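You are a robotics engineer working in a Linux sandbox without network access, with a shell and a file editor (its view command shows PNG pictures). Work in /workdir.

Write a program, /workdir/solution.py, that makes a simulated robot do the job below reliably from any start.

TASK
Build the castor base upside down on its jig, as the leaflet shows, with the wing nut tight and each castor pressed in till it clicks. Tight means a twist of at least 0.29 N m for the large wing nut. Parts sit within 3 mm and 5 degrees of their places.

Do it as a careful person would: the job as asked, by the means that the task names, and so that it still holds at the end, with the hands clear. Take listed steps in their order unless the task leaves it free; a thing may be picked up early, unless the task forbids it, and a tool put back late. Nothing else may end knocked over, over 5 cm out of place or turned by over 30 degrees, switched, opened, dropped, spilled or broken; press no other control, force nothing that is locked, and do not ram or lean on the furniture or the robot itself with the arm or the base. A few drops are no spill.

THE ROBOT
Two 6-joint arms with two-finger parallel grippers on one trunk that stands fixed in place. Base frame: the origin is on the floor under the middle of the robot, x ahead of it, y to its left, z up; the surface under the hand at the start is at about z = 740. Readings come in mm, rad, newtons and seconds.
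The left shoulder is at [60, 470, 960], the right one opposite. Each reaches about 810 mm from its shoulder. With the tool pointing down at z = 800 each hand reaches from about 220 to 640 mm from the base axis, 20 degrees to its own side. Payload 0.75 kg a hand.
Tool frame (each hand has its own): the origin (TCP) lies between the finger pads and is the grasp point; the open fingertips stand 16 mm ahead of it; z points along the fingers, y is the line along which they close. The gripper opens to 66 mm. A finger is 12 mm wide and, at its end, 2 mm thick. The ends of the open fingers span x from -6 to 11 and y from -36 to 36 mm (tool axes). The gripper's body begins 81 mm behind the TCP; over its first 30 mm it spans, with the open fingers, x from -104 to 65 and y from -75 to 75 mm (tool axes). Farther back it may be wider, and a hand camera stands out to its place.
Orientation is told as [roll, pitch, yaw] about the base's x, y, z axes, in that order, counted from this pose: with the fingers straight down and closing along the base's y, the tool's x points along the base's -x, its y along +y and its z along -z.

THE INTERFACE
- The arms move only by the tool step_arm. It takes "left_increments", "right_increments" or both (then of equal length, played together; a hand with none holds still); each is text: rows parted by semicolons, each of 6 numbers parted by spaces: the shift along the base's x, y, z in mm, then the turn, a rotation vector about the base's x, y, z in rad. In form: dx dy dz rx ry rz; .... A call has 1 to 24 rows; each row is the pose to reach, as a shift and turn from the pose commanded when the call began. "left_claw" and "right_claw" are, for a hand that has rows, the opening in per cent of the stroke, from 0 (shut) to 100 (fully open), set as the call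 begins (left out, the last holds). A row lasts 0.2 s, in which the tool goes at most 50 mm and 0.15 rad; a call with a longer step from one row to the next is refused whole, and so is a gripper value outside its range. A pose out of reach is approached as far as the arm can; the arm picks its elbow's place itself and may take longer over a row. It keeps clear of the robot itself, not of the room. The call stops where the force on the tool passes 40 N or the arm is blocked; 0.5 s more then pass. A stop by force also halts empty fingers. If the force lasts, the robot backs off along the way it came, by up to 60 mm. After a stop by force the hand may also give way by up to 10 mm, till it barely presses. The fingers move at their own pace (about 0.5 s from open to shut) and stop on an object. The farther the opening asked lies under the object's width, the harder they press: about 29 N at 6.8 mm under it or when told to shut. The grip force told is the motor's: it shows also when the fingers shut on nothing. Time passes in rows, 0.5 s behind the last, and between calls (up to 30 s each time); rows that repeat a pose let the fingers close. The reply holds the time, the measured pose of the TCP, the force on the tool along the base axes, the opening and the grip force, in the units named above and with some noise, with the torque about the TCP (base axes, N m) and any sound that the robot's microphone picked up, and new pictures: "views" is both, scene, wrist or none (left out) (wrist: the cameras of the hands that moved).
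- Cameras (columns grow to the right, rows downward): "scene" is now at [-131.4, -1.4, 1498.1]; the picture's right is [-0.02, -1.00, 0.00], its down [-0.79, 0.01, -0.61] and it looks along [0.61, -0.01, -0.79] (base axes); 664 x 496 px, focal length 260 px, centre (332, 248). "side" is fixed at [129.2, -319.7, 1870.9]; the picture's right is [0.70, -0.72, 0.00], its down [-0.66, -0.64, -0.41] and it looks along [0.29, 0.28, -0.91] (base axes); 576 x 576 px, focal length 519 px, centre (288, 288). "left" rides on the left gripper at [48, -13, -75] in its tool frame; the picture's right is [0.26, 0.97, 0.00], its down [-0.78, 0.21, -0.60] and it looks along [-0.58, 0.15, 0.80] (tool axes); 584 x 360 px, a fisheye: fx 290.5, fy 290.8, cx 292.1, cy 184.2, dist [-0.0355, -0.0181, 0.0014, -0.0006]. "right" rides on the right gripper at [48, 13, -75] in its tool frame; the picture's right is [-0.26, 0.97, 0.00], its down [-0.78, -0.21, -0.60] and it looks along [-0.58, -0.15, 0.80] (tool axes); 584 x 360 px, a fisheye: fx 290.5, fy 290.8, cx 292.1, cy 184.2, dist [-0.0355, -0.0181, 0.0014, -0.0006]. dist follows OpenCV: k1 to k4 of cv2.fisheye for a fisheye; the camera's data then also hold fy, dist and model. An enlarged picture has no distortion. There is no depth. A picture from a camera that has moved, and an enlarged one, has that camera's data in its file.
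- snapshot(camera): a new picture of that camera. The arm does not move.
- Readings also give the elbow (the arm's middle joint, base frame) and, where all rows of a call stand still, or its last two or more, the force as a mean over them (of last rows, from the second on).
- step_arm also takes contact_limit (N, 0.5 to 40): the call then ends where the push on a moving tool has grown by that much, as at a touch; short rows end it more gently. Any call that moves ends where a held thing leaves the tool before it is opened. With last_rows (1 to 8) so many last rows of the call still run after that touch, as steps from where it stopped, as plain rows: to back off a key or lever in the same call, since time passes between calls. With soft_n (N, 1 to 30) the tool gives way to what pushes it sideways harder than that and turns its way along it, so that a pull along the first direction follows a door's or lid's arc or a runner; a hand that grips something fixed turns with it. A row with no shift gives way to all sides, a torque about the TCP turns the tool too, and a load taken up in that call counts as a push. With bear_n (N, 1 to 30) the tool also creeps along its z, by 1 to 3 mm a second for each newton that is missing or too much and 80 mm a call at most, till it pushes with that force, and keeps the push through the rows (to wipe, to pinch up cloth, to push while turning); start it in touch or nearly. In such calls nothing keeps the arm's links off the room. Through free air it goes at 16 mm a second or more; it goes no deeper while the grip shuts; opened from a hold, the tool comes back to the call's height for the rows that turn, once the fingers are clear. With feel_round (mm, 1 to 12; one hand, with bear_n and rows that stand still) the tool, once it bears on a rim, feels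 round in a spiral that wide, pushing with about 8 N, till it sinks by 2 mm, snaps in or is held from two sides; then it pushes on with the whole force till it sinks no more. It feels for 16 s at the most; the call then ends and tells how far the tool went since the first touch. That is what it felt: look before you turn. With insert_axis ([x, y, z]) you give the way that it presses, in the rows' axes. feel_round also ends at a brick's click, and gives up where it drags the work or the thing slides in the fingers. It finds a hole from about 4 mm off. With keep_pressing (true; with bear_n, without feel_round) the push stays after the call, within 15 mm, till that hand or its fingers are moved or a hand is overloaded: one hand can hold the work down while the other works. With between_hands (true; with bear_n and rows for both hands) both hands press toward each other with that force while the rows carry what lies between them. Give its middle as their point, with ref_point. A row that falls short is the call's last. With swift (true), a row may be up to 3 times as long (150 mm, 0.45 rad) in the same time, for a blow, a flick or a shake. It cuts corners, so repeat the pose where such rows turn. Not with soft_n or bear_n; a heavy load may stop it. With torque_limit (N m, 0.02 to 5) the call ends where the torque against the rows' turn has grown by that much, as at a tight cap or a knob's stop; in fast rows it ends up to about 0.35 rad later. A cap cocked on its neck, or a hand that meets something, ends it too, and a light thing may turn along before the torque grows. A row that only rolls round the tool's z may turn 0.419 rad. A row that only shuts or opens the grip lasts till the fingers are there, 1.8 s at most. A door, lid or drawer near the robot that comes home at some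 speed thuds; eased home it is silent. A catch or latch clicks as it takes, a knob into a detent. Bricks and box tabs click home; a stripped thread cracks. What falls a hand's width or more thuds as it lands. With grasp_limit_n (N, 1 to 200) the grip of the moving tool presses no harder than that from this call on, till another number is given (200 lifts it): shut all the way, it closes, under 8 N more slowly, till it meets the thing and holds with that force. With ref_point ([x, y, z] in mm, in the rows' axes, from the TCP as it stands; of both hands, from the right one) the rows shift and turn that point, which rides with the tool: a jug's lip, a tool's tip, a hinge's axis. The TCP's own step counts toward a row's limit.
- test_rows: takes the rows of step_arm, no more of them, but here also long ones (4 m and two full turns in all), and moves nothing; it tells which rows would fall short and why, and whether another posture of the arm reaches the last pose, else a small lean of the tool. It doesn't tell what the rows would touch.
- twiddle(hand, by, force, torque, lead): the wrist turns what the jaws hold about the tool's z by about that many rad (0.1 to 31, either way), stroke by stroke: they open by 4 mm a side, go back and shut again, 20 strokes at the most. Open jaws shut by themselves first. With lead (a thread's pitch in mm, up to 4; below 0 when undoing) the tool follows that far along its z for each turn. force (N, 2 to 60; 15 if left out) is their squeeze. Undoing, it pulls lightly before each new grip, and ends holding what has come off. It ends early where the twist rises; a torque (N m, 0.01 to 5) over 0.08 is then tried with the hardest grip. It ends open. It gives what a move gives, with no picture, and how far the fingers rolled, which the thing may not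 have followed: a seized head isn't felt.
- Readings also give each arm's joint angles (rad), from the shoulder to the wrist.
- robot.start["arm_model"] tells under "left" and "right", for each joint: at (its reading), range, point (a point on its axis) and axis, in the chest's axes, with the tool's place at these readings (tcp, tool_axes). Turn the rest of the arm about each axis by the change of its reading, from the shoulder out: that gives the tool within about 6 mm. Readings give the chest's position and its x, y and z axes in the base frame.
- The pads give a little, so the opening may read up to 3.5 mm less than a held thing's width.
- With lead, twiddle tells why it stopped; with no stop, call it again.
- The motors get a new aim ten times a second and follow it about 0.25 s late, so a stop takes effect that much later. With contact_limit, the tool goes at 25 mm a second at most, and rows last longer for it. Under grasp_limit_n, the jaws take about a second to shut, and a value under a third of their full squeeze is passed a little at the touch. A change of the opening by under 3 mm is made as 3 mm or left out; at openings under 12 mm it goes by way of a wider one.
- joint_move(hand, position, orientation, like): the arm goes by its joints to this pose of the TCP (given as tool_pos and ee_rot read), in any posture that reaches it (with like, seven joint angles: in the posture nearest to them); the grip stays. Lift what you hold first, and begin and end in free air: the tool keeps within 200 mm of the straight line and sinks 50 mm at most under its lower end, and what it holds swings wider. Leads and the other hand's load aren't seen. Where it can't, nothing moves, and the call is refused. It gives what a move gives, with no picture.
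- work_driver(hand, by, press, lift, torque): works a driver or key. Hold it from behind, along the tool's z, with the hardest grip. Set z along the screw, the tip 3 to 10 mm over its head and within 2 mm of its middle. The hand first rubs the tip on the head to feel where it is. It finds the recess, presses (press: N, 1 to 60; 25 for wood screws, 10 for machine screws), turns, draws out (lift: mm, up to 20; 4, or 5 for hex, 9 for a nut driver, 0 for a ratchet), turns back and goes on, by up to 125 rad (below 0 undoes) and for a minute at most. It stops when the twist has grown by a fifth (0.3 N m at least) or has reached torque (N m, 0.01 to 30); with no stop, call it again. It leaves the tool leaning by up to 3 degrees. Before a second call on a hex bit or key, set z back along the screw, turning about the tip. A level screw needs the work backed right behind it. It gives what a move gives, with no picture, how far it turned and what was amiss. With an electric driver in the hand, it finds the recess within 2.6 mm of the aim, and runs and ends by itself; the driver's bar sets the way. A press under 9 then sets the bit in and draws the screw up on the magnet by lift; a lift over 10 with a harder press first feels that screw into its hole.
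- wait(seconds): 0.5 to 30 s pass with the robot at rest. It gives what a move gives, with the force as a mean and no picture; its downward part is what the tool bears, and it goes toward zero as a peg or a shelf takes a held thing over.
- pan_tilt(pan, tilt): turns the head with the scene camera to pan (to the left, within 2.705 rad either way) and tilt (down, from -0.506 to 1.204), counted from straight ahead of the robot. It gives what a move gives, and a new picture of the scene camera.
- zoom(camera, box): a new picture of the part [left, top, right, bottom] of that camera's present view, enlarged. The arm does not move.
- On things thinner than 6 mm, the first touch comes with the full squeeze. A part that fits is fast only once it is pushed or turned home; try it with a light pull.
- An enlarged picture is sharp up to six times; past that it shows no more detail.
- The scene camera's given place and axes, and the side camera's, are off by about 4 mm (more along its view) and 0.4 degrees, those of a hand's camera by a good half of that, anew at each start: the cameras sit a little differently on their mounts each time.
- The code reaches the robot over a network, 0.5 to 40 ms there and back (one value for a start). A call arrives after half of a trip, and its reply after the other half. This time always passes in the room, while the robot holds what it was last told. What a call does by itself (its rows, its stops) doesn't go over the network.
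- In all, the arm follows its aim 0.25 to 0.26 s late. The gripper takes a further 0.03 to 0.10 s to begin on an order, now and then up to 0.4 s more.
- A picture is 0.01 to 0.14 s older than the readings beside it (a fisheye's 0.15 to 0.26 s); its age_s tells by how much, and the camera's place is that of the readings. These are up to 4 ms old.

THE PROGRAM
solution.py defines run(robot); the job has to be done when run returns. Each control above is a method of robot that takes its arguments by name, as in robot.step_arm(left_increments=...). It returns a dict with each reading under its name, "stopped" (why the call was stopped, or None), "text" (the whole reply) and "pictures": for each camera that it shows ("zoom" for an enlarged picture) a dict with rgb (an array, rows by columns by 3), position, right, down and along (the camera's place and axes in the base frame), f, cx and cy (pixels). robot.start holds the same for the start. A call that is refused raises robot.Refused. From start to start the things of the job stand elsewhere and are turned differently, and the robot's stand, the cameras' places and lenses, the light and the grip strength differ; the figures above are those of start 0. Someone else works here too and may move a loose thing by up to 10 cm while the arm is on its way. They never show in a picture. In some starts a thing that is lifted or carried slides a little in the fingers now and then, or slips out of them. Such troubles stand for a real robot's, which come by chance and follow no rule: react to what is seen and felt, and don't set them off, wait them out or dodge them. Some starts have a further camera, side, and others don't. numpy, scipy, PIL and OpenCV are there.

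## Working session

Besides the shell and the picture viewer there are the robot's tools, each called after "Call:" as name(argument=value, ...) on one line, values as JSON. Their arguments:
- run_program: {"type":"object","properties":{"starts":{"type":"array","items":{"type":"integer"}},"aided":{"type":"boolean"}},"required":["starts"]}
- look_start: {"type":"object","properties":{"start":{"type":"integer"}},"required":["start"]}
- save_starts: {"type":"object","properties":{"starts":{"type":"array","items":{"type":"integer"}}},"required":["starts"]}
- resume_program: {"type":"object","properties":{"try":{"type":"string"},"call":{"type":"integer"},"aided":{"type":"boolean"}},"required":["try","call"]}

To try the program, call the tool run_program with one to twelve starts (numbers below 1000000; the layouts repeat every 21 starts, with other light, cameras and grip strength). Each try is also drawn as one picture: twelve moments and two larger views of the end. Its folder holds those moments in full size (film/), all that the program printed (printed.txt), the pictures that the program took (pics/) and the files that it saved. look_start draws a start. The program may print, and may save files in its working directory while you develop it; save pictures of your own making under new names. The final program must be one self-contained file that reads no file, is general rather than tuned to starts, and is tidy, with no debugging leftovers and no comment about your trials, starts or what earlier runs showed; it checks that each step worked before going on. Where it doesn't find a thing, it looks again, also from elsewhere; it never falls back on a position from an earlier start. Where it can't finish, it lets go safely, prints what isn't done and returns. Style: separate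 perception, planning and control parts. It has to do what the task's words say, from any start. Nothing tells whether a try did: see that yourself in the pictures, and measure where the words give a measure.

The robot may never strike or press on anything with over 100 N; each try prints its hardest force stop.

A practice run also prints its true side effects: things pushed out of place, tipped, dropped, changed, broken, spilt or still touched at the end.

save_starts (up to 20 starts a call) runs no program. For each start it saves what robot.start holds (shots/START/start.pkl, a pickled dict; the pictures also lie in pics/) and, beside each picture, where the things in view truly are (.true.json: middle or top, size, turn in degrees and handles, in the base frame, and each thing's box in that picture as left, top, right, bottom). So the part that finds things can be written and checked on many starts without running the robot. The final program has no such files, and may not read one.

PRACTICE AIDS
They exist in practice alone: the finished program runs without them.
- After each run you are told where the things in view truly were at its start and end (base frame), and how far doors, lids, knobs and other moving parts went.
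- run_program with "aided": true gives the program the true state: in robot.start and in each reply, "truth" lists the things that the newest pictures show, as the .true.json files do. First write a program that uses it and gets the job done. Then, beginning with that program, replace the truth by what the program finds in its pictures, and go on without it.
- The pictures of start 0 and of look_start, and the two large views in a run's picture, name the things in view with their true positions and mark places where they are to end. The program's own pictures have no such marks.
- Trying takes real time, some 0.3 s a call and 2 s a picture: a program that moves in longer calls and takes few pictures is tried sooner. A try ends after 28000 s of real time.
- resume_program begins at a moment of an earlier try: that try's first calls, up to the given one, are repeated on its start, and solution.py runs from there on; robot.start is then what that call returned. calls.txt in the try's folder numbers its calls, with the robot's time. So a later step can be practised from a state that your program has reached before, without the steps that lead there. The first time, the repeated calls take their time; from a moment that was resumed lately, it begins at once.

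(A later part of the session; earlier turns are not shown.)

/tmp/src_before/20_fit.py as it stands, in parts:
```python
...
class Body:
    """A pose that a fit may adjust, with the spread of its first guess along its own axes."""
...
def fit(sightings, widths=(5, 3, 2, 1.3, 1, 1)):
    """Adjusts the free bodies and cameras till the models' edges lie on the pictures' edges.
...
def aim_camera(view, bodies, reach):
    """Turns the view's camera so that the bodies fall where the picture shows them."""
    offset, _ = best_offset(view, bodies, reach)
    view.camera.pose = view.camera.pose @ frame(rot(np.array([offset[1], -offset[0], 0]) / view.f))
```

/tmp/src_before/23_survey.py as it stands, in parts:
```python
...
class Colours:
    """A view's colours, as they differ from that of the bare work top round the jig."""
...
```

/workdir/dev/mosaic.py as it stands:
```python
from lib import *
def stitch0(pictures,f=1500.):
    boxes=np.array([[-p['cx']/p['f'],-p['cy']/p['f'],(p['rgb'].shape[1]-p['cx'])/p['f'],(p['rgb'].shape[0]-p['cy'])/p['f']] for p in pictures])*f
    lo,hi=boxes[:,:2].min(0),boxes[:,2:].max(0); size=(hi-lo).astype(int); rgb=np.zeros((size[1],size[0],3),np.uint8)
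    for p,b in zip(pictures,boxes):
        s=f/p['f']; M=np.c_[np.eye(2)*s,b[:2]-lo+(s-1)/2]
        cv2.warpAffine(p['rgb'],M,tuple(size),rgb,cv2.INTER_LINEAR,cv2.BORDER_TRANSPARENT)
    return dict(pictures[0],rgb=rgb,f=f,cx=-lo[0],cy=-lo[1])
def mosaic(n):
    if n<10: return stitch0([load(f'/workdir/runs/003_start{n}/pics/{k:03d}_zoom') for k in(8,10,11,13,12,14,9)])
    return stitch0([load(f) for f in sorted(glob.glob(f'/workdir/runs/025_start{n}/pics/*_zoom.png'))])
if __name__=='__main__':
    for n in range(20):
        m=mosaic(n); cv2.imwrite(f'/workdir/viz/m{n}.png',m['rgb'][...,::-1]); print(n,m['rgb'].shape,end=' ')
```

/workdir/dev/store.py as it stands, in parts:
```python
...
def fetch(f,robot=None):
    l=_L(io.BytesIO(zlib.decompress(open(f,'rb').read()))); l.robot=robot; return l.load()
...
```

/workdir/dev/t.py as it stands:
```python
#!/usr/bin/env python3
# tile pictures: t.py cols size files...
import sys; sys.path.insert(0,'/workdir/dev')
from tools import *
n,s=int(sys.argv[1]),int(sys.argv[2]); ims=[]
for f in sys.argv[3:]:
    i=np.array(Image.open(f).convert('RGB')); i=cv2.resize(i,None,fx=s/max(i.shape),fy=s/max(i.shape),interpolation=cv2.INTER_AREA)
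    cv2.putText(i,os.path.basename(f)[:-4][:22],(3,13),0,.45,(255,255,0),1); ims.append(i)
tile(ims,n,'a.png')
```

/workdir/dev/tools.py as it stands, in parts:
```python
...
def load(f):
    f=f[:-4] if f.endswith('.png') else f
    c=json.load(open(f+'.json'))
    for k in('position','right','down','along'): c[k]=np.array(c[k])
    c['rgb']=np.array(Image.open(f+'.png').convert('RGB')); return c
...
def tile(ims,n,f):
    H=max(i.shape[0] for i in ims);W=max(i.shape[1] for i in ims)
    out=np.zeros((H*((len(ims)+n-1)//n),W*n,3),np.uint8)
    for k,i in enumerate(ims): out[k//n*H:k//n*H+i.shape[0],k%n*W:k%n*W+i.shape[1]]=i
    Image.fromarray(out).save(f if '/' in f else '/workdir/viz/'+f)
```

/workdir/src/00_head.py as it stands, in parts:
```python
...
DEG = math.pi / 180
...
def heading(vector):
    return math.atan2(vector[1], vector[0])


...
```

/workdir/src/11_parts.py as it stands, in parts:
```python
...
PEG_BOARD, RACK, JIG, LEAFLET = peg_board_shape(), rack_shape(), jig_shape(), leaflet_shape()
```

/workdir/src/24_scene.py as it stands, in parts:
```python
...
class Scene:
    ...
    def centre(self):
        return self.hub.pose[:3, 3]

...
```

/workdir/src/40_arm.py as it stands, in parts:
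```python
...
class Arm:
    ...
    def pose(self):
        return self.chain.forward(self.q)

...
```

```bash
cd /workdir; cat dev/lib.py dev/store.py | head -70; ls dev; ls runs/*/o/*overview* | wc -l; ls shots | tr '\n' ' '
```

```text
import glob,sys
sys.path.insert(0,'/workdir/dev')
for _f in sorted(glob.glob('/workdir/src/*.py')): exec(compile(open(_f).read(),_f,'exec'))
exec(compile(open('/workdir/dev/store.py').read(),'store','exec'))
from tools import load,pics,tile,rect
import pickle,json,time,os
def draw(view,bodies,scale=1,crop=None,gamma=1,pad=15):
    im=cv2.resize((255*(view.rgb/255.)**gamma).astype(np.uint8),None,fx=scale,fy=scale,interpolation=cv2.INTER_CUBIC); allp=[]
    for b in bodies:
        pl,tg,_=visible_edges(view,b,bodies)
        if not len(pl): continue
        px,n,_=edge_pixels(view,b,pl,tg); o,t=match_edges(view,px,n,1.)
        if crop is None or crop is True or b is crop: allp.append(px)
        for p,tt in zip(px,t):
            q=(p+.5)*scale-.5
            cv2.circle(im,(int(round(q[0])),int(round(q[1]))),1,(0,255,0) if tt>.4 else (255,0,0),-1)
    if crop is not None and allp:
        a=np.vstack(allp); lo=np.maximum((a.min(0)-pad)*scale,0).astype(int); hi=((a.max(0)+pad)*scale).astype(int)
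        im=im[lo[1]:hi[1],lo[0]:hi[0]]
    return im
def shapefit(build,P,sight,free,iters=6,widths=(3,2,1.3,1,1,1),prior=3.):
    """build(P)->dict name->Shape; sight: [(view,[bodies with .kind])]; fits params `free` with all poses"""
    for it in range(iters):
        S=build(P)
        for v,g in sight:
            for b in g: b.shape=S[b.kind]
        dS=[build({**P,k:P[k]+1e-3}) for k in free]
        bodies=[b for b in dict.fromkeys(b for v,g in sight for b in(v.camera,*g)) if b.spread is not None]
        sl={b:slice(6*i,6*i+6) for i,b in enumerate(bodies)}; n=6*len(bodies); N=np.zeros((n+len(free),)*2); g_=np.zeros(len(N))
        N[n:,n:]=np.eye(len(free))/prior**2; w=widths[min(it,len(widths)-1)]; res=[]
        for b in bodies:
            W=np.linalg.inv(b.spread); N[sl[b],sl[b]]=W; g_[sl[b]]=W@untwist(inverse(b.pose)@b.guess)
        for v,g in sight:
            for b in g:
                pl,tg,num=visible_edges(v,b,g)
                if not len(pl): continue
                px,nm,loc=edge_pixels(v,b,pl,tg); o,t=match_edges(v,px,nm,w)
                s=np.c_[nm,-(nm*loc[:,:2]).sum(1)/loc[:,2]]*v.f/loc[:,2:]
                J=np.zeros((len(pl),len(N))); own=s@(v.camera.pose[:3,:3].T@b.pose[:3,:3])
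                if v.camera in sl: J[:,sl[v.camera]]=np.c_[-s,np.cross(s,loc)]
                if b in sl: J[:,sl[b]]=np.c_[own,np.cross(pl,own)]
                eye=apply(inverse(b.pose),v.camera.pose[:3,3])
                for k,d in enumerate(dS):
                    p2,_,n2=d[b.kind].facing(eye); m=dict(zip(n2,p2))
                    dp=np.array([m.get(i,p)-p for i,p in zip(num,pl)])/1e-3; dp[np.abs(dp).max(1)>500]=0
                    J[:,n+k]=(dp*own).sum(1)
                Wt=J.T*(t/w**2); N+=Wt@J; g_+=Wt@o; res.append(np.c_[o,t])
        C=np.linalg.inv(N); st=C@g_
        for b in bodies: b.pose=b.pose@twist(st[sl[b]])
        for k,name in enumerate(free): P[name]+=st[n+k]
    r=np.vstack(res); print('rms',np.sqrt((r[:,0]**2*r[:,1]).sum()/r[:,1].sum()).round(3),'trust',r[:,1].mean().round(2))
    print({k:(round(float(P[k]),2),round(float(np.sqrt(C[n+i,n+i])),2)) for i,k in enumerate(free)})
    S=build(P)
    for v,g in sight:
        for b in g: b.shape=S[b.kind]
    return S
def kb(kind,S,pose,spread=None):
    b=Body(pose,spread,S[kind]); b.kind=kind; return b
import pickle,time,zlib,traceback,io,os
np.set_printoptions(precision=1,suppress=True,linewidth=200)
SHAPES=dict({s.name:s for s in(HUB,LEG,DISC,WASHER,NUT,BUSH,CASTOR,RACK,PEG_BOARD,STAND,LEAFLET)},jig=JIG,bushed=BUSHED_LEG,f1=FINGERS[1],f2=FINGERS[-1])
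SHAPE_IDS={id(s):k for k,s in SHAPES.items()}
U=np.array([1,1,1,57.3,57.3,57.3])
def _vget(v):
    d=dict(v.__dict__,tensors={})
    if '_png' not in v.__dict__: v._png=cv2.imencode('.png',np.ascontiguousarray(v.rgb),[cv2.IMWRITE_PNG_COMPRESSION,1])[1]
    d['_png']=v._png; d.pop('rgb'); return d
def _vset(v,d): v.__dict__.update(d); v.rgb=cv2.imdecode(d['_png'],1)
View.__getstate__=_vget; View.__setstate__=_vset
class _P(pickle.Pickler):
all.sh
base.py
c1.py
cal.pkl
cam0.pkl
castor0.pkl
d1.py
d2.py
d3.py
d4.py
d5.py
dbg.py
dbg_old.py
e_1.py
e_10.py
e_11.py
e_12.py
e_13.py
e_2.py
e_3.py
e_4.py
e_5.py
e_6.py
e_7.py
e_8.py
e_9.py
e_cal.py
e_cal2.py
e_fric.py
e_jit.py
e_model.py
e_survey.py
first0.pkl
first1.pkl
first10.pkl
first11.pkl
first12.pkl
first13.pkl
first14.pkl
first15.pkl
first16.pkl
first17.pkl
first18.pkl
first19.pkl
first2.pkl
first3.pkl
first4.pkl
first5.pkl
first6.pkl
first7.pkl
first8.pkl
first9.pkl
h1.py
k1.py
l1.py
leg.pkl
lib.py
m_cal.py
m_castor.py
m_err.py
m_finger.py
m_fric.py
m_grip.py
m_hub.py
m_hub2.py
m_j2.py
m_joint.py
m_k.py
m_leaf.py
m_leg.py
m_play.py
m_rack.py
m_rack2.py
m_sat.py
m_small.py
m_tau.py
mk.sh
mock.py
mosaic.py
n.sh
old_kin.py
p1.py
p2.py
r_load.py
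scene0.pkl
scene1.pkl
scene10.pkl
scene11.pkl
scene12.pkl
scene13.pkl
scene14.pkl
scene15.pkl
scene16.pkl
scene17.pkl
scene18.pkl
scene19.pkl
scene2.pkl
scene3.pkl
scene4.pkl
scene5.pkl
scene6.pkl
scene7.pkl
scene8.pkl
scene9.pkl
sim.py
six.py
store.py
stuck.py
t.py
t1.py
t2.py
tools.py
truth.py
v1.py
x1.py
x2.py
xb.py
90
0 1 10 11 12 13 14 15 16 17 18 19 2 3 4 5 6 7 8 9 
```

```bash
cd /workdir; cat dev/e_survey.py; sed -n 14,40p dev/store.py; cat > dev/tops.py <<'E'
import sys; sys.path.insert(0,'/workdir/dev')
from lib import *
fs=sys.argv[1:]; ims=[]
for f in fs:
    o,view,a=fetch(f,None)
    sc=o.scene
    if o.head is None:
        view.camera=Body(view.told,[4,4,10,.007,.007,.007]); aim_camera(view,[sc.hub],30); fit([(view,[sc.hub])],(8,5,3,2,1.3,1,1))
    else: view.camera=o.head
    c=Colours(view,sc.centre); im=view.rgb.copy()
    im[c.bare]=im[c.bare]*[.6,.6,1]; im[c.top]=view.rgb[c.top]*[.5,1,.5]
    cv2.drawContours(im,[cv2.convexHull(np.argwhere(c.top)[:,::-1].astype(np.int32))],-1,(255,0,0),4)
    im=cv2.resize(im,None,fx=(1400 if len(fs)<3 else 600)/im.shape[1],fy=(1400 if len(fs)<3 else 600)/im.shape[1],interpolation=cv2.INTER_AREA)
    cv2.putText(im,f.split('/')[1],(3,13),0,.45,(255,0,0),1); ims.append(im)
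tile(ims,1 if len(fs)<3 else 3,'a.png')
E
OMP_NUM_THREADS=1 python3 dev/tops.py runs/036_start49/o/0055_overview.pkl
```

```text
def run(robot):
    b=Bot(robot); t=time.time()
    for h,s in(('left',1),('right',-1)):
        b.go(h,[330,s*480,1100],Rz(0)@DOWN)
        r=b.go(h,[130,s*740,1100],Rz(s*1.3)@DOWN)
        print(b.pose(h),fk(h,r[h+'_joint angles']))
    print(time.time()-t)
    b.look(0,0.85)
    f=b.scene['f']
    b.zoom([480,-70,750],460/f)
    b.zoom([510,-70,790],1500/f)
    b.zoom([510,-70,770],1100/f)
    b.zoom([380,300,760],1200/f)
    b.zoom([620,300,760],1300/f)
    b.zoom([360,-420,760],1200/f)
    b.zoom([630,-420,760],1350/f)
    print(time.time()-t)
    print(b.last['text'])
        if isinstance(o,Shape): return ('shape',SHAPE_IDS[id(o)])
        if isinstance(o,type) and globals().get(o.__name__) is o and o.__module__==View.__module__: return ('class',o.__name__)
        if type(o).__name__ in('Proxy','Fake'): return ('robot','')
class _L(pickle.Unpickler):
    def persistent_load(s,p): return SHAPES[p[1]] if p[0]=='shape' else globals()[p[1]] if p[0]=='class' else s.robot
def store(o,f):
    b=io.BytesIO(); _P(b,4).dump(o); open(f,'wb').write(zlib.compress(b.getvalue(),1))
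def fetch(f,robot=None):
    l=_L(io.BytesIO(zlib.decompress(open(f,'rb').read()))); l.robot=robot; return l.load()
def overlay(view,bodies,covers=()):
    im=view.rgb.copy()
    for b in bodies:
        pl,tg,_=visible_edges(view,b,[*bodies,*covers])
        if not len(pl): continue
        px,n,_=edge_pixels(view,b,pl,tg); o,t=match_edges(view,px,n,1.)
        for p,tt in zip(px,t): cv2.circle(im,(int(round(p[0])),int(round(p[1]))),1,(0,255,0) if tt>.4 else (255,0,0),-1)
    return im
```

View /workdir/viz/a.png

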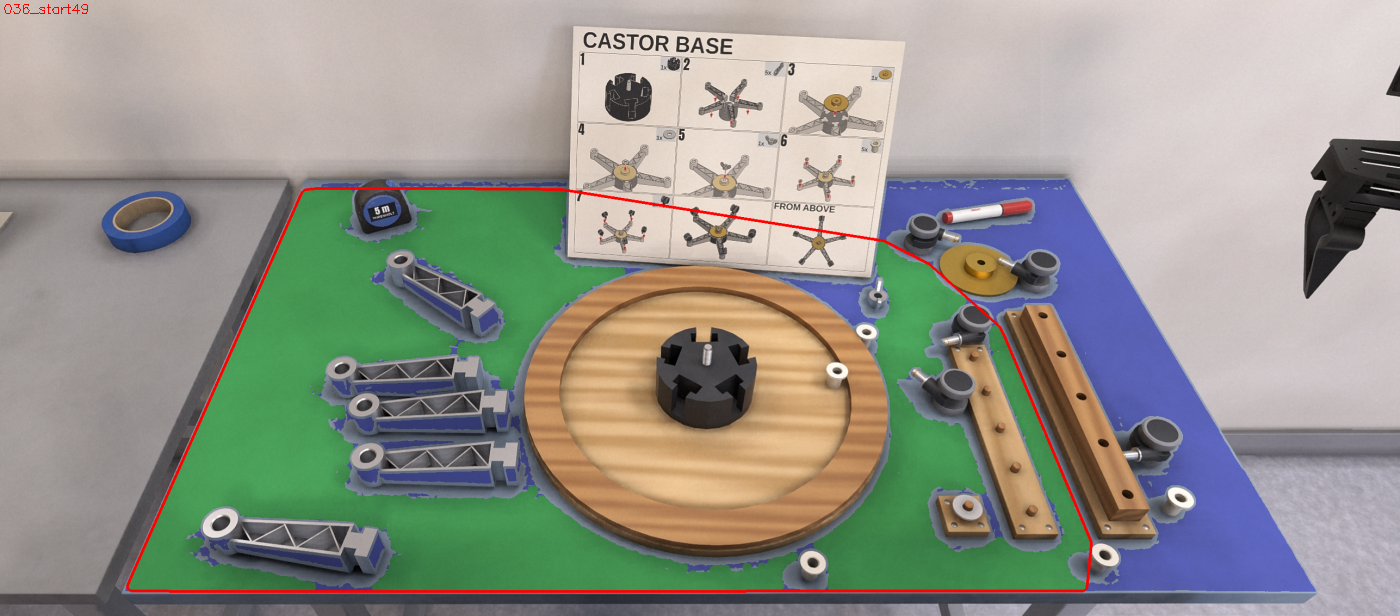

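```bash
cd /workdir; for d in runs/*; do ls $d/o/*overview* 2>/dev/null | head -1; done | tr '\n' ' '; grep -l "first%d\|first{" dev/*.py; cat dev/six.py | head -30; python3 - <<'E'
import sys; sys.path.insert(0,'/workdir/dev')
from lib import *
for k in range(20):
    sc=fetch(f'dev/scene{k}.pkl'); sc=sc if isinstance(sc,Scene) else sc[0]
    t=sc.top; print(k,sc.centre,'x',t[:,0].min().round(),t[:,0].max().round(),'y',t[:,1].min().round(),t[:,1].max().round(), (t[:,1].min()-sc.centre[1]).round(),(t[:,1].max()-sc.centre[1]).round())
E
```

```text
runs/026_start0/o/0051_overview.pkl runs/026_start2/o/0051_overview.pkl runs/029_start21/o/0051_overview.pkl runs/029_start26/o/0051_overview.pkl runs/029_start28/o/0050_overview.pkl runs/029_start37/o/0051_overview.pkl runs/035_start24/o/0057_overview.pkl runs/035_start34/o/0057_overview.pkl runs/035_start39/o/0055_overview.pkl runs/035_start47/o/0057_overview.pkl runs/036_start42/o/0057_overview.pkl runs/036_start43/o/0055_overview.pkl runs/036_start49/o/0055_overview.pkl runs/036_start68/o/0057_overview.pkl dev/mock.py
dev/p1.py
dev/p2.py
dev/stuck.py
import cv2,numpy as np,sys
ims=[cv2.imread(f'/workdir/viz/d{n}.png') for n in sys.argv[1:]]
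ims=[cv2.resize(i[:,int(i.shape[1]*.5):],(640,500),interpolation=cv2.INTER_AREA) for i in ims]
cv2.imwrite('/workdir/viz/a.png',np.vstack([np.hstack(ims[i:i+3]) for i in range(0,len(ims),3)]))Traceback (most recent call last):
  File "<stdin>", line 4, in <module>
  File "store", line 22, in fetch
    """build(P)->dict name->Shape; sight: [(view,[bodies with .kind])]; fits params `free` with all poses"""
                    ^^^^^^^^^^^^^^^^^^^^^^^^^^^^^^^^^^^^
zlib.error: Error -3 while decompressing data: incorrect header check
```

```bash
cd /workdir; cat dev/p2.py; sed -n 1,200p dev/mock.py | grep -n "first" ; ls runs | tr '\n' ' '
```

```text
import lib
from lib import *
for n in range(20):
    F=pickle.load(open(f'/workdir/dev/first{n}.pkl','rb'))
    S=[np.array([60,470]),np.array([60,-470])]
    d=[p for k,p in F['loose'] if 'disc' in k][0]
    h=F['hub'][:2,3]
    print(n,'hub',h.round(),[int(norm(h-s)) for s in S],'disc',d[:3,3].round(),'up',d[2,:3].round(2),[int(norm(d[:2,3]-s)) for s in S], 'dist hub',int(norm(d[:2,3]-h)))
1:# ideal-execution simulation of Job on the saved first surveys
39:    F=pickle.load(open(f'/workdir/dev/first{n}.pkl','rb')); robot=Fake(n); log=[]
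002_start0 003_start0 003_start1 003_start2 003_start3 003_start4 003_start5 003_start6 003_start7 003_start8 003_start9 004_start0 005_start0 005_start2 006_start0 006_start1 007_start1 008_start0 009_start0 010_start0 011_start0 012_start0 013_start0 014_start0 015_start0 016_start0 017_start0 018_start0 019_start0 020_start0 021_start0 022_start0 023_start0 024_start0 025_start10 025_start11 025_start12 025_start13 025_start14 025_start15 025_start16 025_start17 025_start18 025_start19 026_start0 026_start2 027_start0 028_start0 029_start21 029_start26 029_start28 029_start37 030_start26 031_start26 032_start26 033_start26 034_start26 035_start24 035_start34 035_start39 035_start47 036_start42 036_start43 036_start49 036_start68 
```

```bash
cd /workdir; cat dev/p1.py; cat dev/tools.py | head -40; python3 - <<'E'
import sys; sys.path.insert(0,'/workdir/dev')
from lib import *
for k in range(20):
    F=pickle.load(open(f'dev/first{k}.pkl','rb')); c=F['hub'][:3,3]
    t=F['top']; print(k,c,'x',t[:,0].min().round(),t[:,0].max().round(),'y',t[:,1].min().round(),t[:,1].max().round(), (t[:,1].min()-c[1]).round(),(t[:,1].max()-c[1]).round())
E
```

```text
# first survey offline -> dev/first{n}.pkl
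from mosaic import *
np.set_printoptions(precision=1,suppress=True,linewidth=170)
_fx=Survey.fixtures
def fixtures(s):
    f=_fx(s)
    if not any(b.shape is LEAFLET for b in f):
        c=s.known[0].pose[:3,3]; P=np.array([frame(rot(EZ*a*DEG),c+[x,y,0]) for a in range(-10,11,2) for x in range(228,280,4) for y in range(-80,81,4)])
        sc=s.edges.scores(s.edges.coarse,LEAFLET,P,np.zeros((1,2),int))[:,0]
        b=best_of(observe(s.view,LEAFLET,p,level_spread(p,5,1,.004,.05)) for p in P[np.argsort(-sc)[:10]]); s.known.append(b); s.explain(b,True); f.append(b)
    return f
Survey.fixtures=fixtures
for n in map(int,sys.argv[1:]):
    t0=time.time(); v=View(mosaic(n)); hub=Body(pickle.load(open(f'/workdir/dev/scene{n}.pkl','rb'))['hub'],shape=HUB)
    sc=Scene(hub); Observer(sc).overview(v)
    for b in sc.fixtures[3:]: print('leaf %.2f'%b.support,b.pose[:3,3]-hub.pose[:3,3],round(heading(b.pose[:,0])/DEG,1),end=' ')
    print(n,{s.name:c for s,c in sc.missing().items() if c},len(sc.fixtures),round(sc.turned/DEG,1),'%.1f'%(time.time()-t0),[b.shape.name for b in sc.in_the_way()],[(b.shape.name,len(sc.lying_on(b))) for b in sc.loose if sc.lying_on(b)])
    pickle.dump(dict(hub=hub.pose,loose=[(b.shape.name,b.pose) for b in sc.loose],fix=[(b.shape.name,b.pose) for b in sc.fixtures],top=sc.top,tall=sc.tall.astype(np.int16),ground=sc.ground.astype(np.int16)),open(f'/workdir/dev/first{n}.pkl','wb'))
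    h=Space(sc).relief.height-740; im=cv2.applyColorMap((np.sqrt(h.clip(0,300)/300)*255).astype(np.uint8),cv2.COLORMAP_TURBO); im[~Relief.within(sc.top,0)]//=2
    cv2.imwrite(f'/workdir/viz/h{n}.png',im[::-1,::-1][40:430,120:860])
import numpy as np, cv2, json, glob, os
from PIL import Image
np.set_printoptions(precision=3,suppress=True,linewidth=170)
def load(f):
    f=f[:-4] if f.endswith('.png') else f
    c=json.load(open(f+'.json'))
    for k in('position','right','down','along'): c[k]=np.array(c[k])
    c['rgb']=np.array(Image.open(f+'.png').convert('RGB')); return c
def pics(run): return [f for f in sorted(glob.glob(f'/workdir/runs/{run}/pics/*.png')) if not os.path.basename(f).startswith('000')]
def proj(c,P):
    d=np.asarray(P,float)-c['position']; z=d@c['along']
    return np.stack([c['cx']+c['f']*(d@c['right'])/z,c['cy']+c['f']*(d@c['down'])/z],-1)
def back(c,uv,z):
    uv=np.asarray(uv,float)
    d=c['along']+(uv[...,:1]-c['cx'])/c['f']*c['right']+(uv[...,1:]-c['cy'])/c['f']*c['down']
    return c['position']+d*((z-c['position'][2])/d[...,2:])
def rect(c,ctr,yaw,hw,hh,s=5,grid=10,gamma=1):
    xs=np.arange(-hw*s,hw*s)/s; ys=-np.arange(-hh*s,hh*s)/s
    X,Y=np.meshgrid(xs,ys); a=np.radians(yaw)
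    P=np.stack([ctr[0]+X*np.cos(a)-Y*np.sin(a),ctr[1]+X*np.sin(a)+Y*np.cos(a),X*0+ctr[2]],-1)
    uv=(proj(c,P)-.5).astype(np.float32)
    im=cv2.remap(c['rgb'],uv[...,0],uv[...,1],cv2.INTER_CUBIC)
    im=(255*(im/255.)**gamma).astype(np.uint8)
    if grid:
        for x in range(-(hw//grid)*grid,hw,grid):
            for y in range(-(hh//grid)*grid,hh,grid):
                cv2.circle(im,(int((x+hw)*s),int((hh-y)*s)),2 if x*y==0 else 1,(255,0,0),-1)
    return im
def tile(ims,n,f):
    H=max(i.shape[0] for i in ims);W=max(i.shape[1] for i in ims)
    out=np.zeros((H*((len(ims)+n-1)//n),W*n,3),np.uint8)
    for k,i in enumerate(ims): out[k//n*H:k//n*H+i.shape[0],k%n*W:k%n*W+i.shape[1]]=i
    Image.fromarray(out).save(f if '/' in f else '/workdir/viz/'+f)
0 [500.  15. 740.] x 244.0 928.0 y -586.0 613.0 -601.0 598.0
1 [500. -85. 740.] x 246.0 937.0 y -685.0 513.0 -600.0 598.0
2 [495. -35. 740.] x 240.0 936.0 y -636.0 564.0 -601.0 599.0
3 [550. -35. 740.] x 297.0 988.0 y -635.0 563.0 -600.0 598.0
4 [550. -35. 740.] x 294.0 991.0 y -637.0 564.0 -602.0 599.0
5 [557.5  15.  740. ] x 303.0 997.0 y -586.0 613.0 -601.0 598.0
6 [507.5  15.  740. ] x 254.0 941.0 y -585.0 613.0 -600.0 598.0
7 [500. -85. 740.] x 244.0 941.0 y -692.0 514.0 -607.0 599.0
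8 [500.  15. 740.] x 246.0 934.0 y -585.0 613.0 -600.0 598.0
9 [500.  15. 740.] x 245.0 941.0 y -585.0 615.0 -600.0 600.0
10 [498. -85. 740.] x 244.0 898.0 y -684.0 514.0 -599.0 599.0
11 [ 498. -135.  740.] x 241.0 929.0 y -735.0 466.0 -600.0 601.0
12 [500. -85. 740.] x 246.0 928.0 y -685.0 513.0 -600.0 598.0
13 [555.5  15.  740. ] x 298.0 938.0 y -584.0 614.0 -599.0 599.0
14 [495. -85. 740.] x 241.0 911.0 y -685.0 514.0 -600.0 599.0
15 [500.  15. 740.] x 245.0 931.0 y -584.0 615.0 -599.0 600.0
16 [500. -35. 740.] x 244.0 909.0 y -635.0 564.0 -600.0 599.0
17 [500. -85. 740.] x 245.0 920.0 y -685.0 514.0 -600.0 599.0
18 [550. -35. 740.] x 296.0 915.0 y -634.0 563.0 -599.0 598.0
19 [500.  15. 740.] x 246.0 916.0 y -584.0 615.0 -599.0 600.0
```

```bash
cd /workdir; grep close_view runs/036_start49/notes.txt | head -1 | cut -c1-700; python3 - <<'E'
import sys; sys.path.insert(0,'/workdir/dev')
from lib import *
for d in sorted(glob.glob('runs/03[56]*')+glob.glob('runs/029*')):
    try:
        j=fetch(sorted(glob.glob(d+'/st/*'))[1]); sc=j.scene
        print(d,[(b.shape.name,round(b.support,2))+(((b.pose[:3,3]-sc.centre).round(),round(heading(b.pose[:,0])/DEG,1)) if b.shape is LEAFLET else ()) for b in sc.fixtures])
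    except Exception as e: print(d,e)
E
grep -n "LEAFLET" -B1 -A6 src/11_parts.py | head -60; python3 dev/t.py 2 640 runs/036_start49/s/0379.jpg runs/036_start43/s/0461.jpg runs/036_start43/s/0463.jpg runs/036_start43/s/0468.jpg
```

```text
[379 436s] close_view cpu 2.6 turned -104.8 fitted 5 missing {'castor': 3, 'bush': 2} loose [('cast', 596, -413, 762), ('cast', 506, -369, 760), ('wash', 334, -350, 763), ('bush', 270, -178, 752), ('bush', 590, -293, 752), ('wing', 667, -325, 752), ('bush', 413, -341, 754), ('clam', 557, 95, 775)]
runs/029_start21 [('rack', 0.83), ('peg board', 0.82), ('stand', 0.76), ('leaflet', 0.77, array([237.,  30.,  -2.]), -0.8)]
runs/029_start26 [('rack', 0.8), ('peg board', 0.8), ('stand', 0.73), ('leaflet', 0.78, array([270., -13.,  -1.]), -0.4)]
runs/029_start28 [('rack', 0.83), ('peg board', 0.73), ('stand', 0.76), ('leaflet', 0.79, array([251., -31.,  -1.]), -5.9)]
runs/029_start37 [('rack', 0.83), ('peg board', 0.7), ('stand', 0.76), ('leaflet', 0.78, array([261.,   4.,  -1.]), 0.3)]
runs/035_start24 [('rack', 0.78), ('peg board', 0.81), ('stand', 0.63), ('leaflet', 0.79, array([245.,  32.,  -1.]), -7.4)]
runs/035_start34 [('rack', 0.82), ('peg board', 0.81), ('stand', 0.73), ('leaflet', 0.77, array([246.,  15.,  -1.]), 3.4)]
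runs/035_start39 [('rack', 0.8), ('peg board', 0.8), ('stand', 0.73), ('leaflet', 0.78, array([243.,  -2.,  -1.]), -0.0)]
runs/035_start47 [('rack', 0.8), ('peg board', 0.8), ('stand', 0.73), ('leaflet', 0.78, array([270., -13.,  -1.]), -0.3)]
runs/036_start42 [('rack', 0.82), ('peg board', 0.82), ('stand', 0.76), ('leaflet', 0.76, array([237.,  30.,  -1.]), -1.0)]
runs/036_start43 [('rack', 0.74), ('peg board', 0.81), ('stand', 0.75), ('leaflet', 0.79, array([255., -23.,  -1.]), 2.1)]
runs/036_start49 [('peg board', 0.73), ('stand', 0.76), ('leaflet', 0.77, array([251., -31.,  -1.]), -6.0)]
runs/036_start68 [('rack', 0.8), ('peg board', 0.8), ('stand', 0.73), ('leaflet', 0.77, array([270., -13.,  -1.]), -0.4)]
227-WASHER, STAND, DISC = washer_shape(), stand_shape(), disc_shape()
228:PEG_BOARD, RACK, JIG, LEAFLET = peg_board_shape(), rack_shape(), jig_shape(), leaflet_shape()
```

View /workdir/viz/a.png

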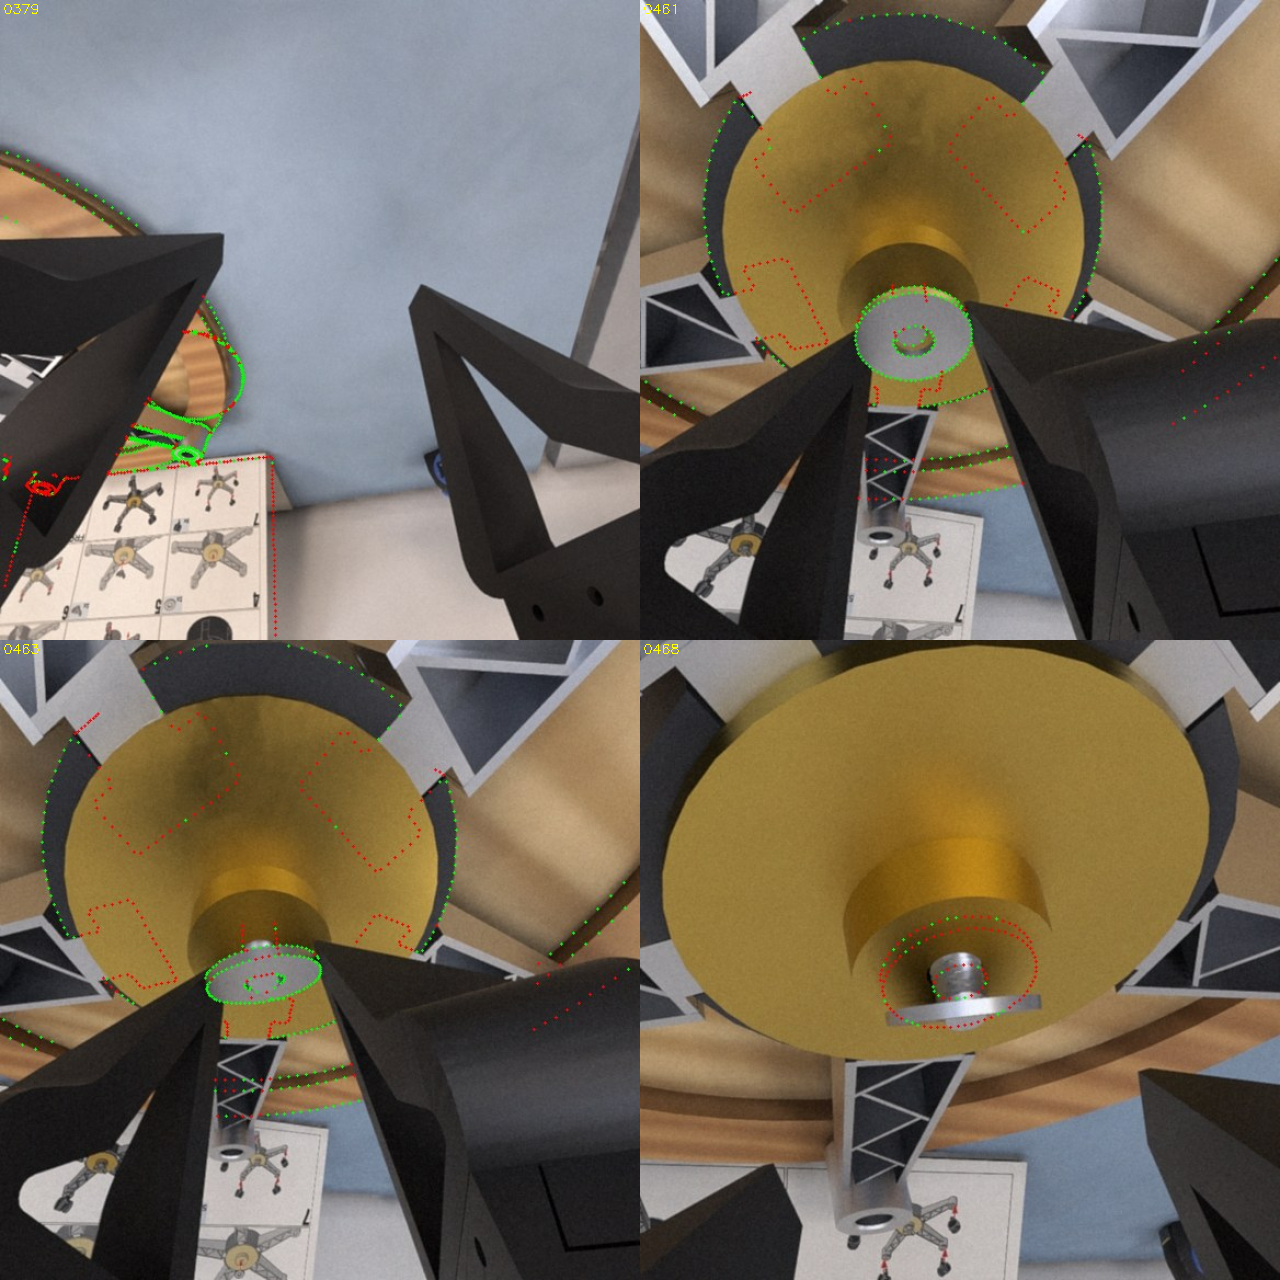

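```bash
cd /workdir; grep overview runs/036_start43/notes.txt | sed -n 2p | cut -c1-900; grep -n "def washer_shape" -A8 src/11_parts.py; grep -n "def hub_shape" -A28 src/11_parts.py; grep -n "^[A-Z_, ]* = " src/11_parts.py; for d in runs/03[56]*; do echo $d; awk '/MOVE.*washer/{p=1} p&&/look miss|slide|release/{print} /FITTED washer/{p=0}' $d/notes.txt | sed 's/  */ /g' | cut -c1-130; done
```

```text
[482 546s] overview cpu 3.0 turned -124.0 fitted 6 missing {} loose [('cast', 270, -495, 760), ('cast', 606, -597, 761), ('cast', 344, -570, 760), ('cast', 443, -610, 759), ('bush', 650, -473, 752), ('bush', 328, -464, 752), ('wing', 533, -635, 752), ('bush', 535, -494, 765), ('bush', 404, -346, 753), ('bush', 465, -354, 754), ('cast', 526, -356, 762), ('wash', 753, 10, 768)]
149:def washer_shape():
150-    washer = Shape(1.5, "washer")
151-    washer.ring(15, WASHER_TOP)
152-    washer.ring(15, 0, -1)
153-    washer.ring(5.3, WASHER_TOP, outward=-1)
154-    for k in range(6):
155-        washer.block((5.3, 14), (-5.3, 5.3), (0, WASHER_TOP), turn(EZ, k * math.pi / 3))
156-    return washer
157-
7:def hub_shape():
8-    """The hub on its jig. Origin: on the work top under the stud; x: along one slot."""
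9-    hub = Shape(2.5, "hub")
10-    radius, back, front, wide, neck = 57.9, 33.25, 47.0, 15.93, 8.93
11-    mouth, gap = math.sqrt(radius ** 2 - neck ** 2), math.asin(neck / radius)
12-    slot = np.array([(mouth - 2, -neck - 10), (mouth, -neck), (front, -neck), (front, -wide),
13-                     (back, -wide), (back, wide), (front, wide), (front, neck), (mouth, neck),
14-                     (mouth - 2, neck + 10)])
15-    for angle in SLOT_ANGLES:
16-        corners = slot @ rot(EZ * angle)[:2, :2].T
17-        hub.outline(corners[1:-1], HUB_TOP, closed=False)
18-        hub.ring(radius, HUB_TOP, arc=(angle + gap, angle + 72 * DEG - gap))
19-        hub.upright(*corners[:3], SLOT_FLOOR, HUB_TOP)
20-        hub.upright(*corners[-3:], SLOT_FLOOR, HUB_TOP)
21-    hub.ring(radius, JIG_FLOOR, facing=-1)
22-    hub.wall(radius, JIG_FLOOR, HUB_TOP)
23-    hub.drum(radius - 0.5, 0, HUB_TOP, sides=25)
24-    hub.wall(4.85, HUB_TOP + 1, STUD_TOP - 1.5)
25-    hub.ring(4.0, STUD_TOP)
26-    hub.drum(4.9, HUB_TOP, STUD_TOP)
27-    hub.step = 7.0
28-    hub.ring(213.7, 21.7)
29-    hub.ring(172.4, 21.7, outward=-1)
30-    hub.ring(172.4, JIG_FLOOR, facing=-1, outward=-1)
31-    hub.ring(215.6, 0, facing=-1)
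32-    return hub
33-
34-
35-def finger_shape(side):
2:TABLE = 740.0                               # the work top's height
3:HUB_TOP, STUD_TOP, JIG_FLOOR, SLOT_FLOOR = 62.0, 89.0, 12.0, 22.0       # above the work top
4:SLOT_ANGLES = [k * 72 * DEG for k in (0, 1, -1, 2, -2)]
48:PAD = np.array([3.8, 0.0, 12.0])            # where the fingers bear on a thing, in the tool's frame
49:TIP = np.array([3.8, 0.0, 16.2])
50:FINGERS = {side: finger_shape(side) for side in (1, -1)}
51:HUB = hub_shape()
54:LEG_SEAT, SOCKET, SOCKET_TOP = 122.5, 72.0, 38.4    # a leg's middle from the stud; along and up a leg
83:STEM, AXLE = 21.3, np.array([14.1, 0.0, 29.0])      # a castor's stem length and its axle's middle
112:BUSH_TOP, FLANGE = 25.0, 2.7
146:WASHER_TOP, WASHER_REST = 2.5, 22.3                 # its thickness, and its height on its stand
207:DISC_TOP = 16.0
225:LEG, CASTOR, BUSH, NUT = leg_shape(), castor_shape(), bush_shape(), nut_shape()
226:BUSHED_LEG = leg_shape().join(BUSH, np.array([SOCKET, 0, SOCKET_TOP + FLANGE - BUSH_TOP]))
227:WASHER, STAND, DISC = washer_shape(), stand_shape(), disc_shape()
228:PEG_BOARD, RACK, JIG, LEAFLET = peg_board_shape(), rack_shape(), jig_shape(), leaflet_shape()
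runs/035_start24
[469 509s] look miss [-0.9 2.8 24.5] rot [-0.1 -0.4 0.4] F [-4.8 -3.8 -1.1] w 27.9 m 101
[475 513s] look miss [ 0.3 0.4 12.7] rot [-0. -0.5 0.1] F [ 4.6 4.4 -0.2] w 27.9 m 123
[477 514s] look miss [-0.3 0. 2.5] rot [0. 0. 0.1] F [-6.9 -5.5 -0.2] w 27.9 m 145
[478 515s] release [548.9 -35.9 818.1] off [-0. 0.2 6.6 0.1 0.2 0.2] tilt 24 q [ 0.71 0.94 0.84 0.06 0.94 -0.07] F [ 5.2 4.7 -2.4]
[482 518s] find_released washer s0.76 n105 d[-0.5 0.4 0.8 0.3 -0.4 -0. ] cpu 0.1
runs/035_start34
[440 491s] look miss [ 1.5 0.5 32.9] rot [ 0.3 -0.2 -0.1] F [-5.2 -6.6 0. ] w 27.9 m 141
[447 496s] look miss [-0.3 -1.4 14.6] rot [-0.4 0.7 0.1] F [-3.5 -4.7 0. ] w 27.9 m 132
[453 500s] look miss [ 0.2 -0. 15.7] rot [-0.2 0.4 -0.3] F [-4.4 -4.8 0. ] w 27.9 m 134
[455 501s] look miss [-0.5 -0.5 4.4] rot [-0.1 0.1 0.1] F [2.1 2.3 1.9] w 27.9 m 129
[456 502s] release [548.2 13.5 818.2] off [-0.3 -0.4 3.7 -0.1 -0. -0. ] tilt 32 q [ 0.86 0.98 0.84 -0.28 0.77 -2.75] F [1.1 0.1 0.
[460 505s] find_released washer s0.83 n94 d[-0.1 -0.3 0.4 0.1 -0.6 -0. ] cpu 0.1
runs/035_start39
[363 438s] look miss [-1.6 0.4 26.1] rot [ 0.5 0.4 -0. ] F [ 0.7 2.1 -1.6] w 27.7 m 97
[370 443s] look miss [ 0.4 0.3 16.5] rot [ 0.5 0.4 -0.1] F [-0.4 -0.7 -0.1] w 27.7 m 112
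[372 444s] look miss [-0.2 -0.2 3.9] rot [ 0.1 0.2 -0. ] F [-0.3 -1. 1.3] w 27.7 m 140
[373 445s] release [548.3 -37.9 818.4] off [ 0.8 0.5 6.9 0.1 -0.1 -0.2] tilt 24 q [ 0.72 0.94 0.84 0.02 0.92 -0.07] F [-1.4 -0.8 -
[377 449s] find_released washer s0.76 n104 d[-0.2 0.2 0.1 0.1 -0.3 0. ] cpu 0.1
runs/035_start47
runs/036_start42
[386 419s] look miss [-1.8 0.3 24.9] rot [0.2 0.3 0.2] F [-1.6 -1.5 -0.1] w 29.0 m 116
[390 422s] look miss [ 0.5 0.4 14.7] rot [ 0.6 -0.3 0.4] F [ 2.6 3.4 -0.2] w 29.0 m 132
[392 423s] look miss [ 1. 0.4 10.2] rot [-1.4 1.5 0. ] F [-8.9 -8.7 8.3] w 29.0 m 142
[392 423s] slide
[394 426s] look miss [-0.1 -0.2 7.1] rot [-12.2 13.4 -0.3] F [ 7.4 7.9 -0.4] w 29.0 m 152
[395 427s] release [497.8 17.5 818.6] off [ 0.5 0.5 8. -0.2 0.1 -0.3] tilt 44 q [ 0.85 0.79 1.31 -0.33 0.31 0.44] F [ 3.9 5.2 -2.8
[399 430s] find_released washer s0.79 n99 d[ 0.2 0.1 -0.3 -0. -0. 0. ] cpu 0.1
runs/036_start43
[452 528s] look miss [-1.4 0. 25.2] rot [-0.7 0.3 -0. ] F [-4.6 -3.3 -0.7] w 28.8 m 121
[459 532s] look miss [-0.3 0.4 13.8] rot [-0.1 0. -0.2] F [-0.8 -0.1 -1.1] w 28.8 m 135
[461 534s] look miss [ 0.7 1.3 10.3] rot [-3.4 3.7 0.3] F [-2.1 -2.4 9. ] w 28.8 m 138
[461 534s] slide
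[463 536s] look miss [-0.1 0.1 8.2] rot [-17.2 19.6 0.5] F [-0.3 -1.1 -2.4] w 28.8 m 144
[464 538s] release [498.7 -89.9 818.7] off [ 1.4 1. 10.2 -0.1 -0.3 0.2] tilt 41 q [ 0.72 0.59 1.65 0.08 0.17 -0.07] F [1. 1.4 0.2]
[468 542s] find_released washer LOST s0.00 n0 d[0. 0. 0. 0. 0. 0.] washer LOST s0.00 n0 d[0. 0. 0. 0. 0. 0.] cpu 0.3
[468 542s] TROUBLE Mislaid the washer is not where it was ['fit_one', 'carry_out', '_', 'carry_out', 'seat', 'finish', '_', 'relea
runs/036_start49
runs/036_start68
[413 469s] look miss [-0.6 1. 27.4] rot [-0.3 -0.3 0.1] F [-4.3 -3.9 -0.9] w 27.9 m 90
[419 473s] look miss [ 0.5 0.4 14.1] rot [ 0.5 -0.7 -0.1] F [-0.4 -0.7 -1.3] w 27.9 m 117
[421 474s] look miss [-0.5 -0.5 1.8] rot [-0.6 0.1 0. ] F [-6.1 -4.9 1.6] w 27.9 m 149
[422 475s] release [549.1 9.1 818.1] off [-0.3 -0.2 4.6 -0. 0.1 0.2] tilt 32 q [ 0.74 0.99 0.81 0.16 0.77 -0.12] F [ 8.4 7.9 -2.2]
[426 479s] find_released washer s0.76 n103 d[-0.3 -0.5 0.7 0.2 -0.3 -0. ] cpu 0.1
```

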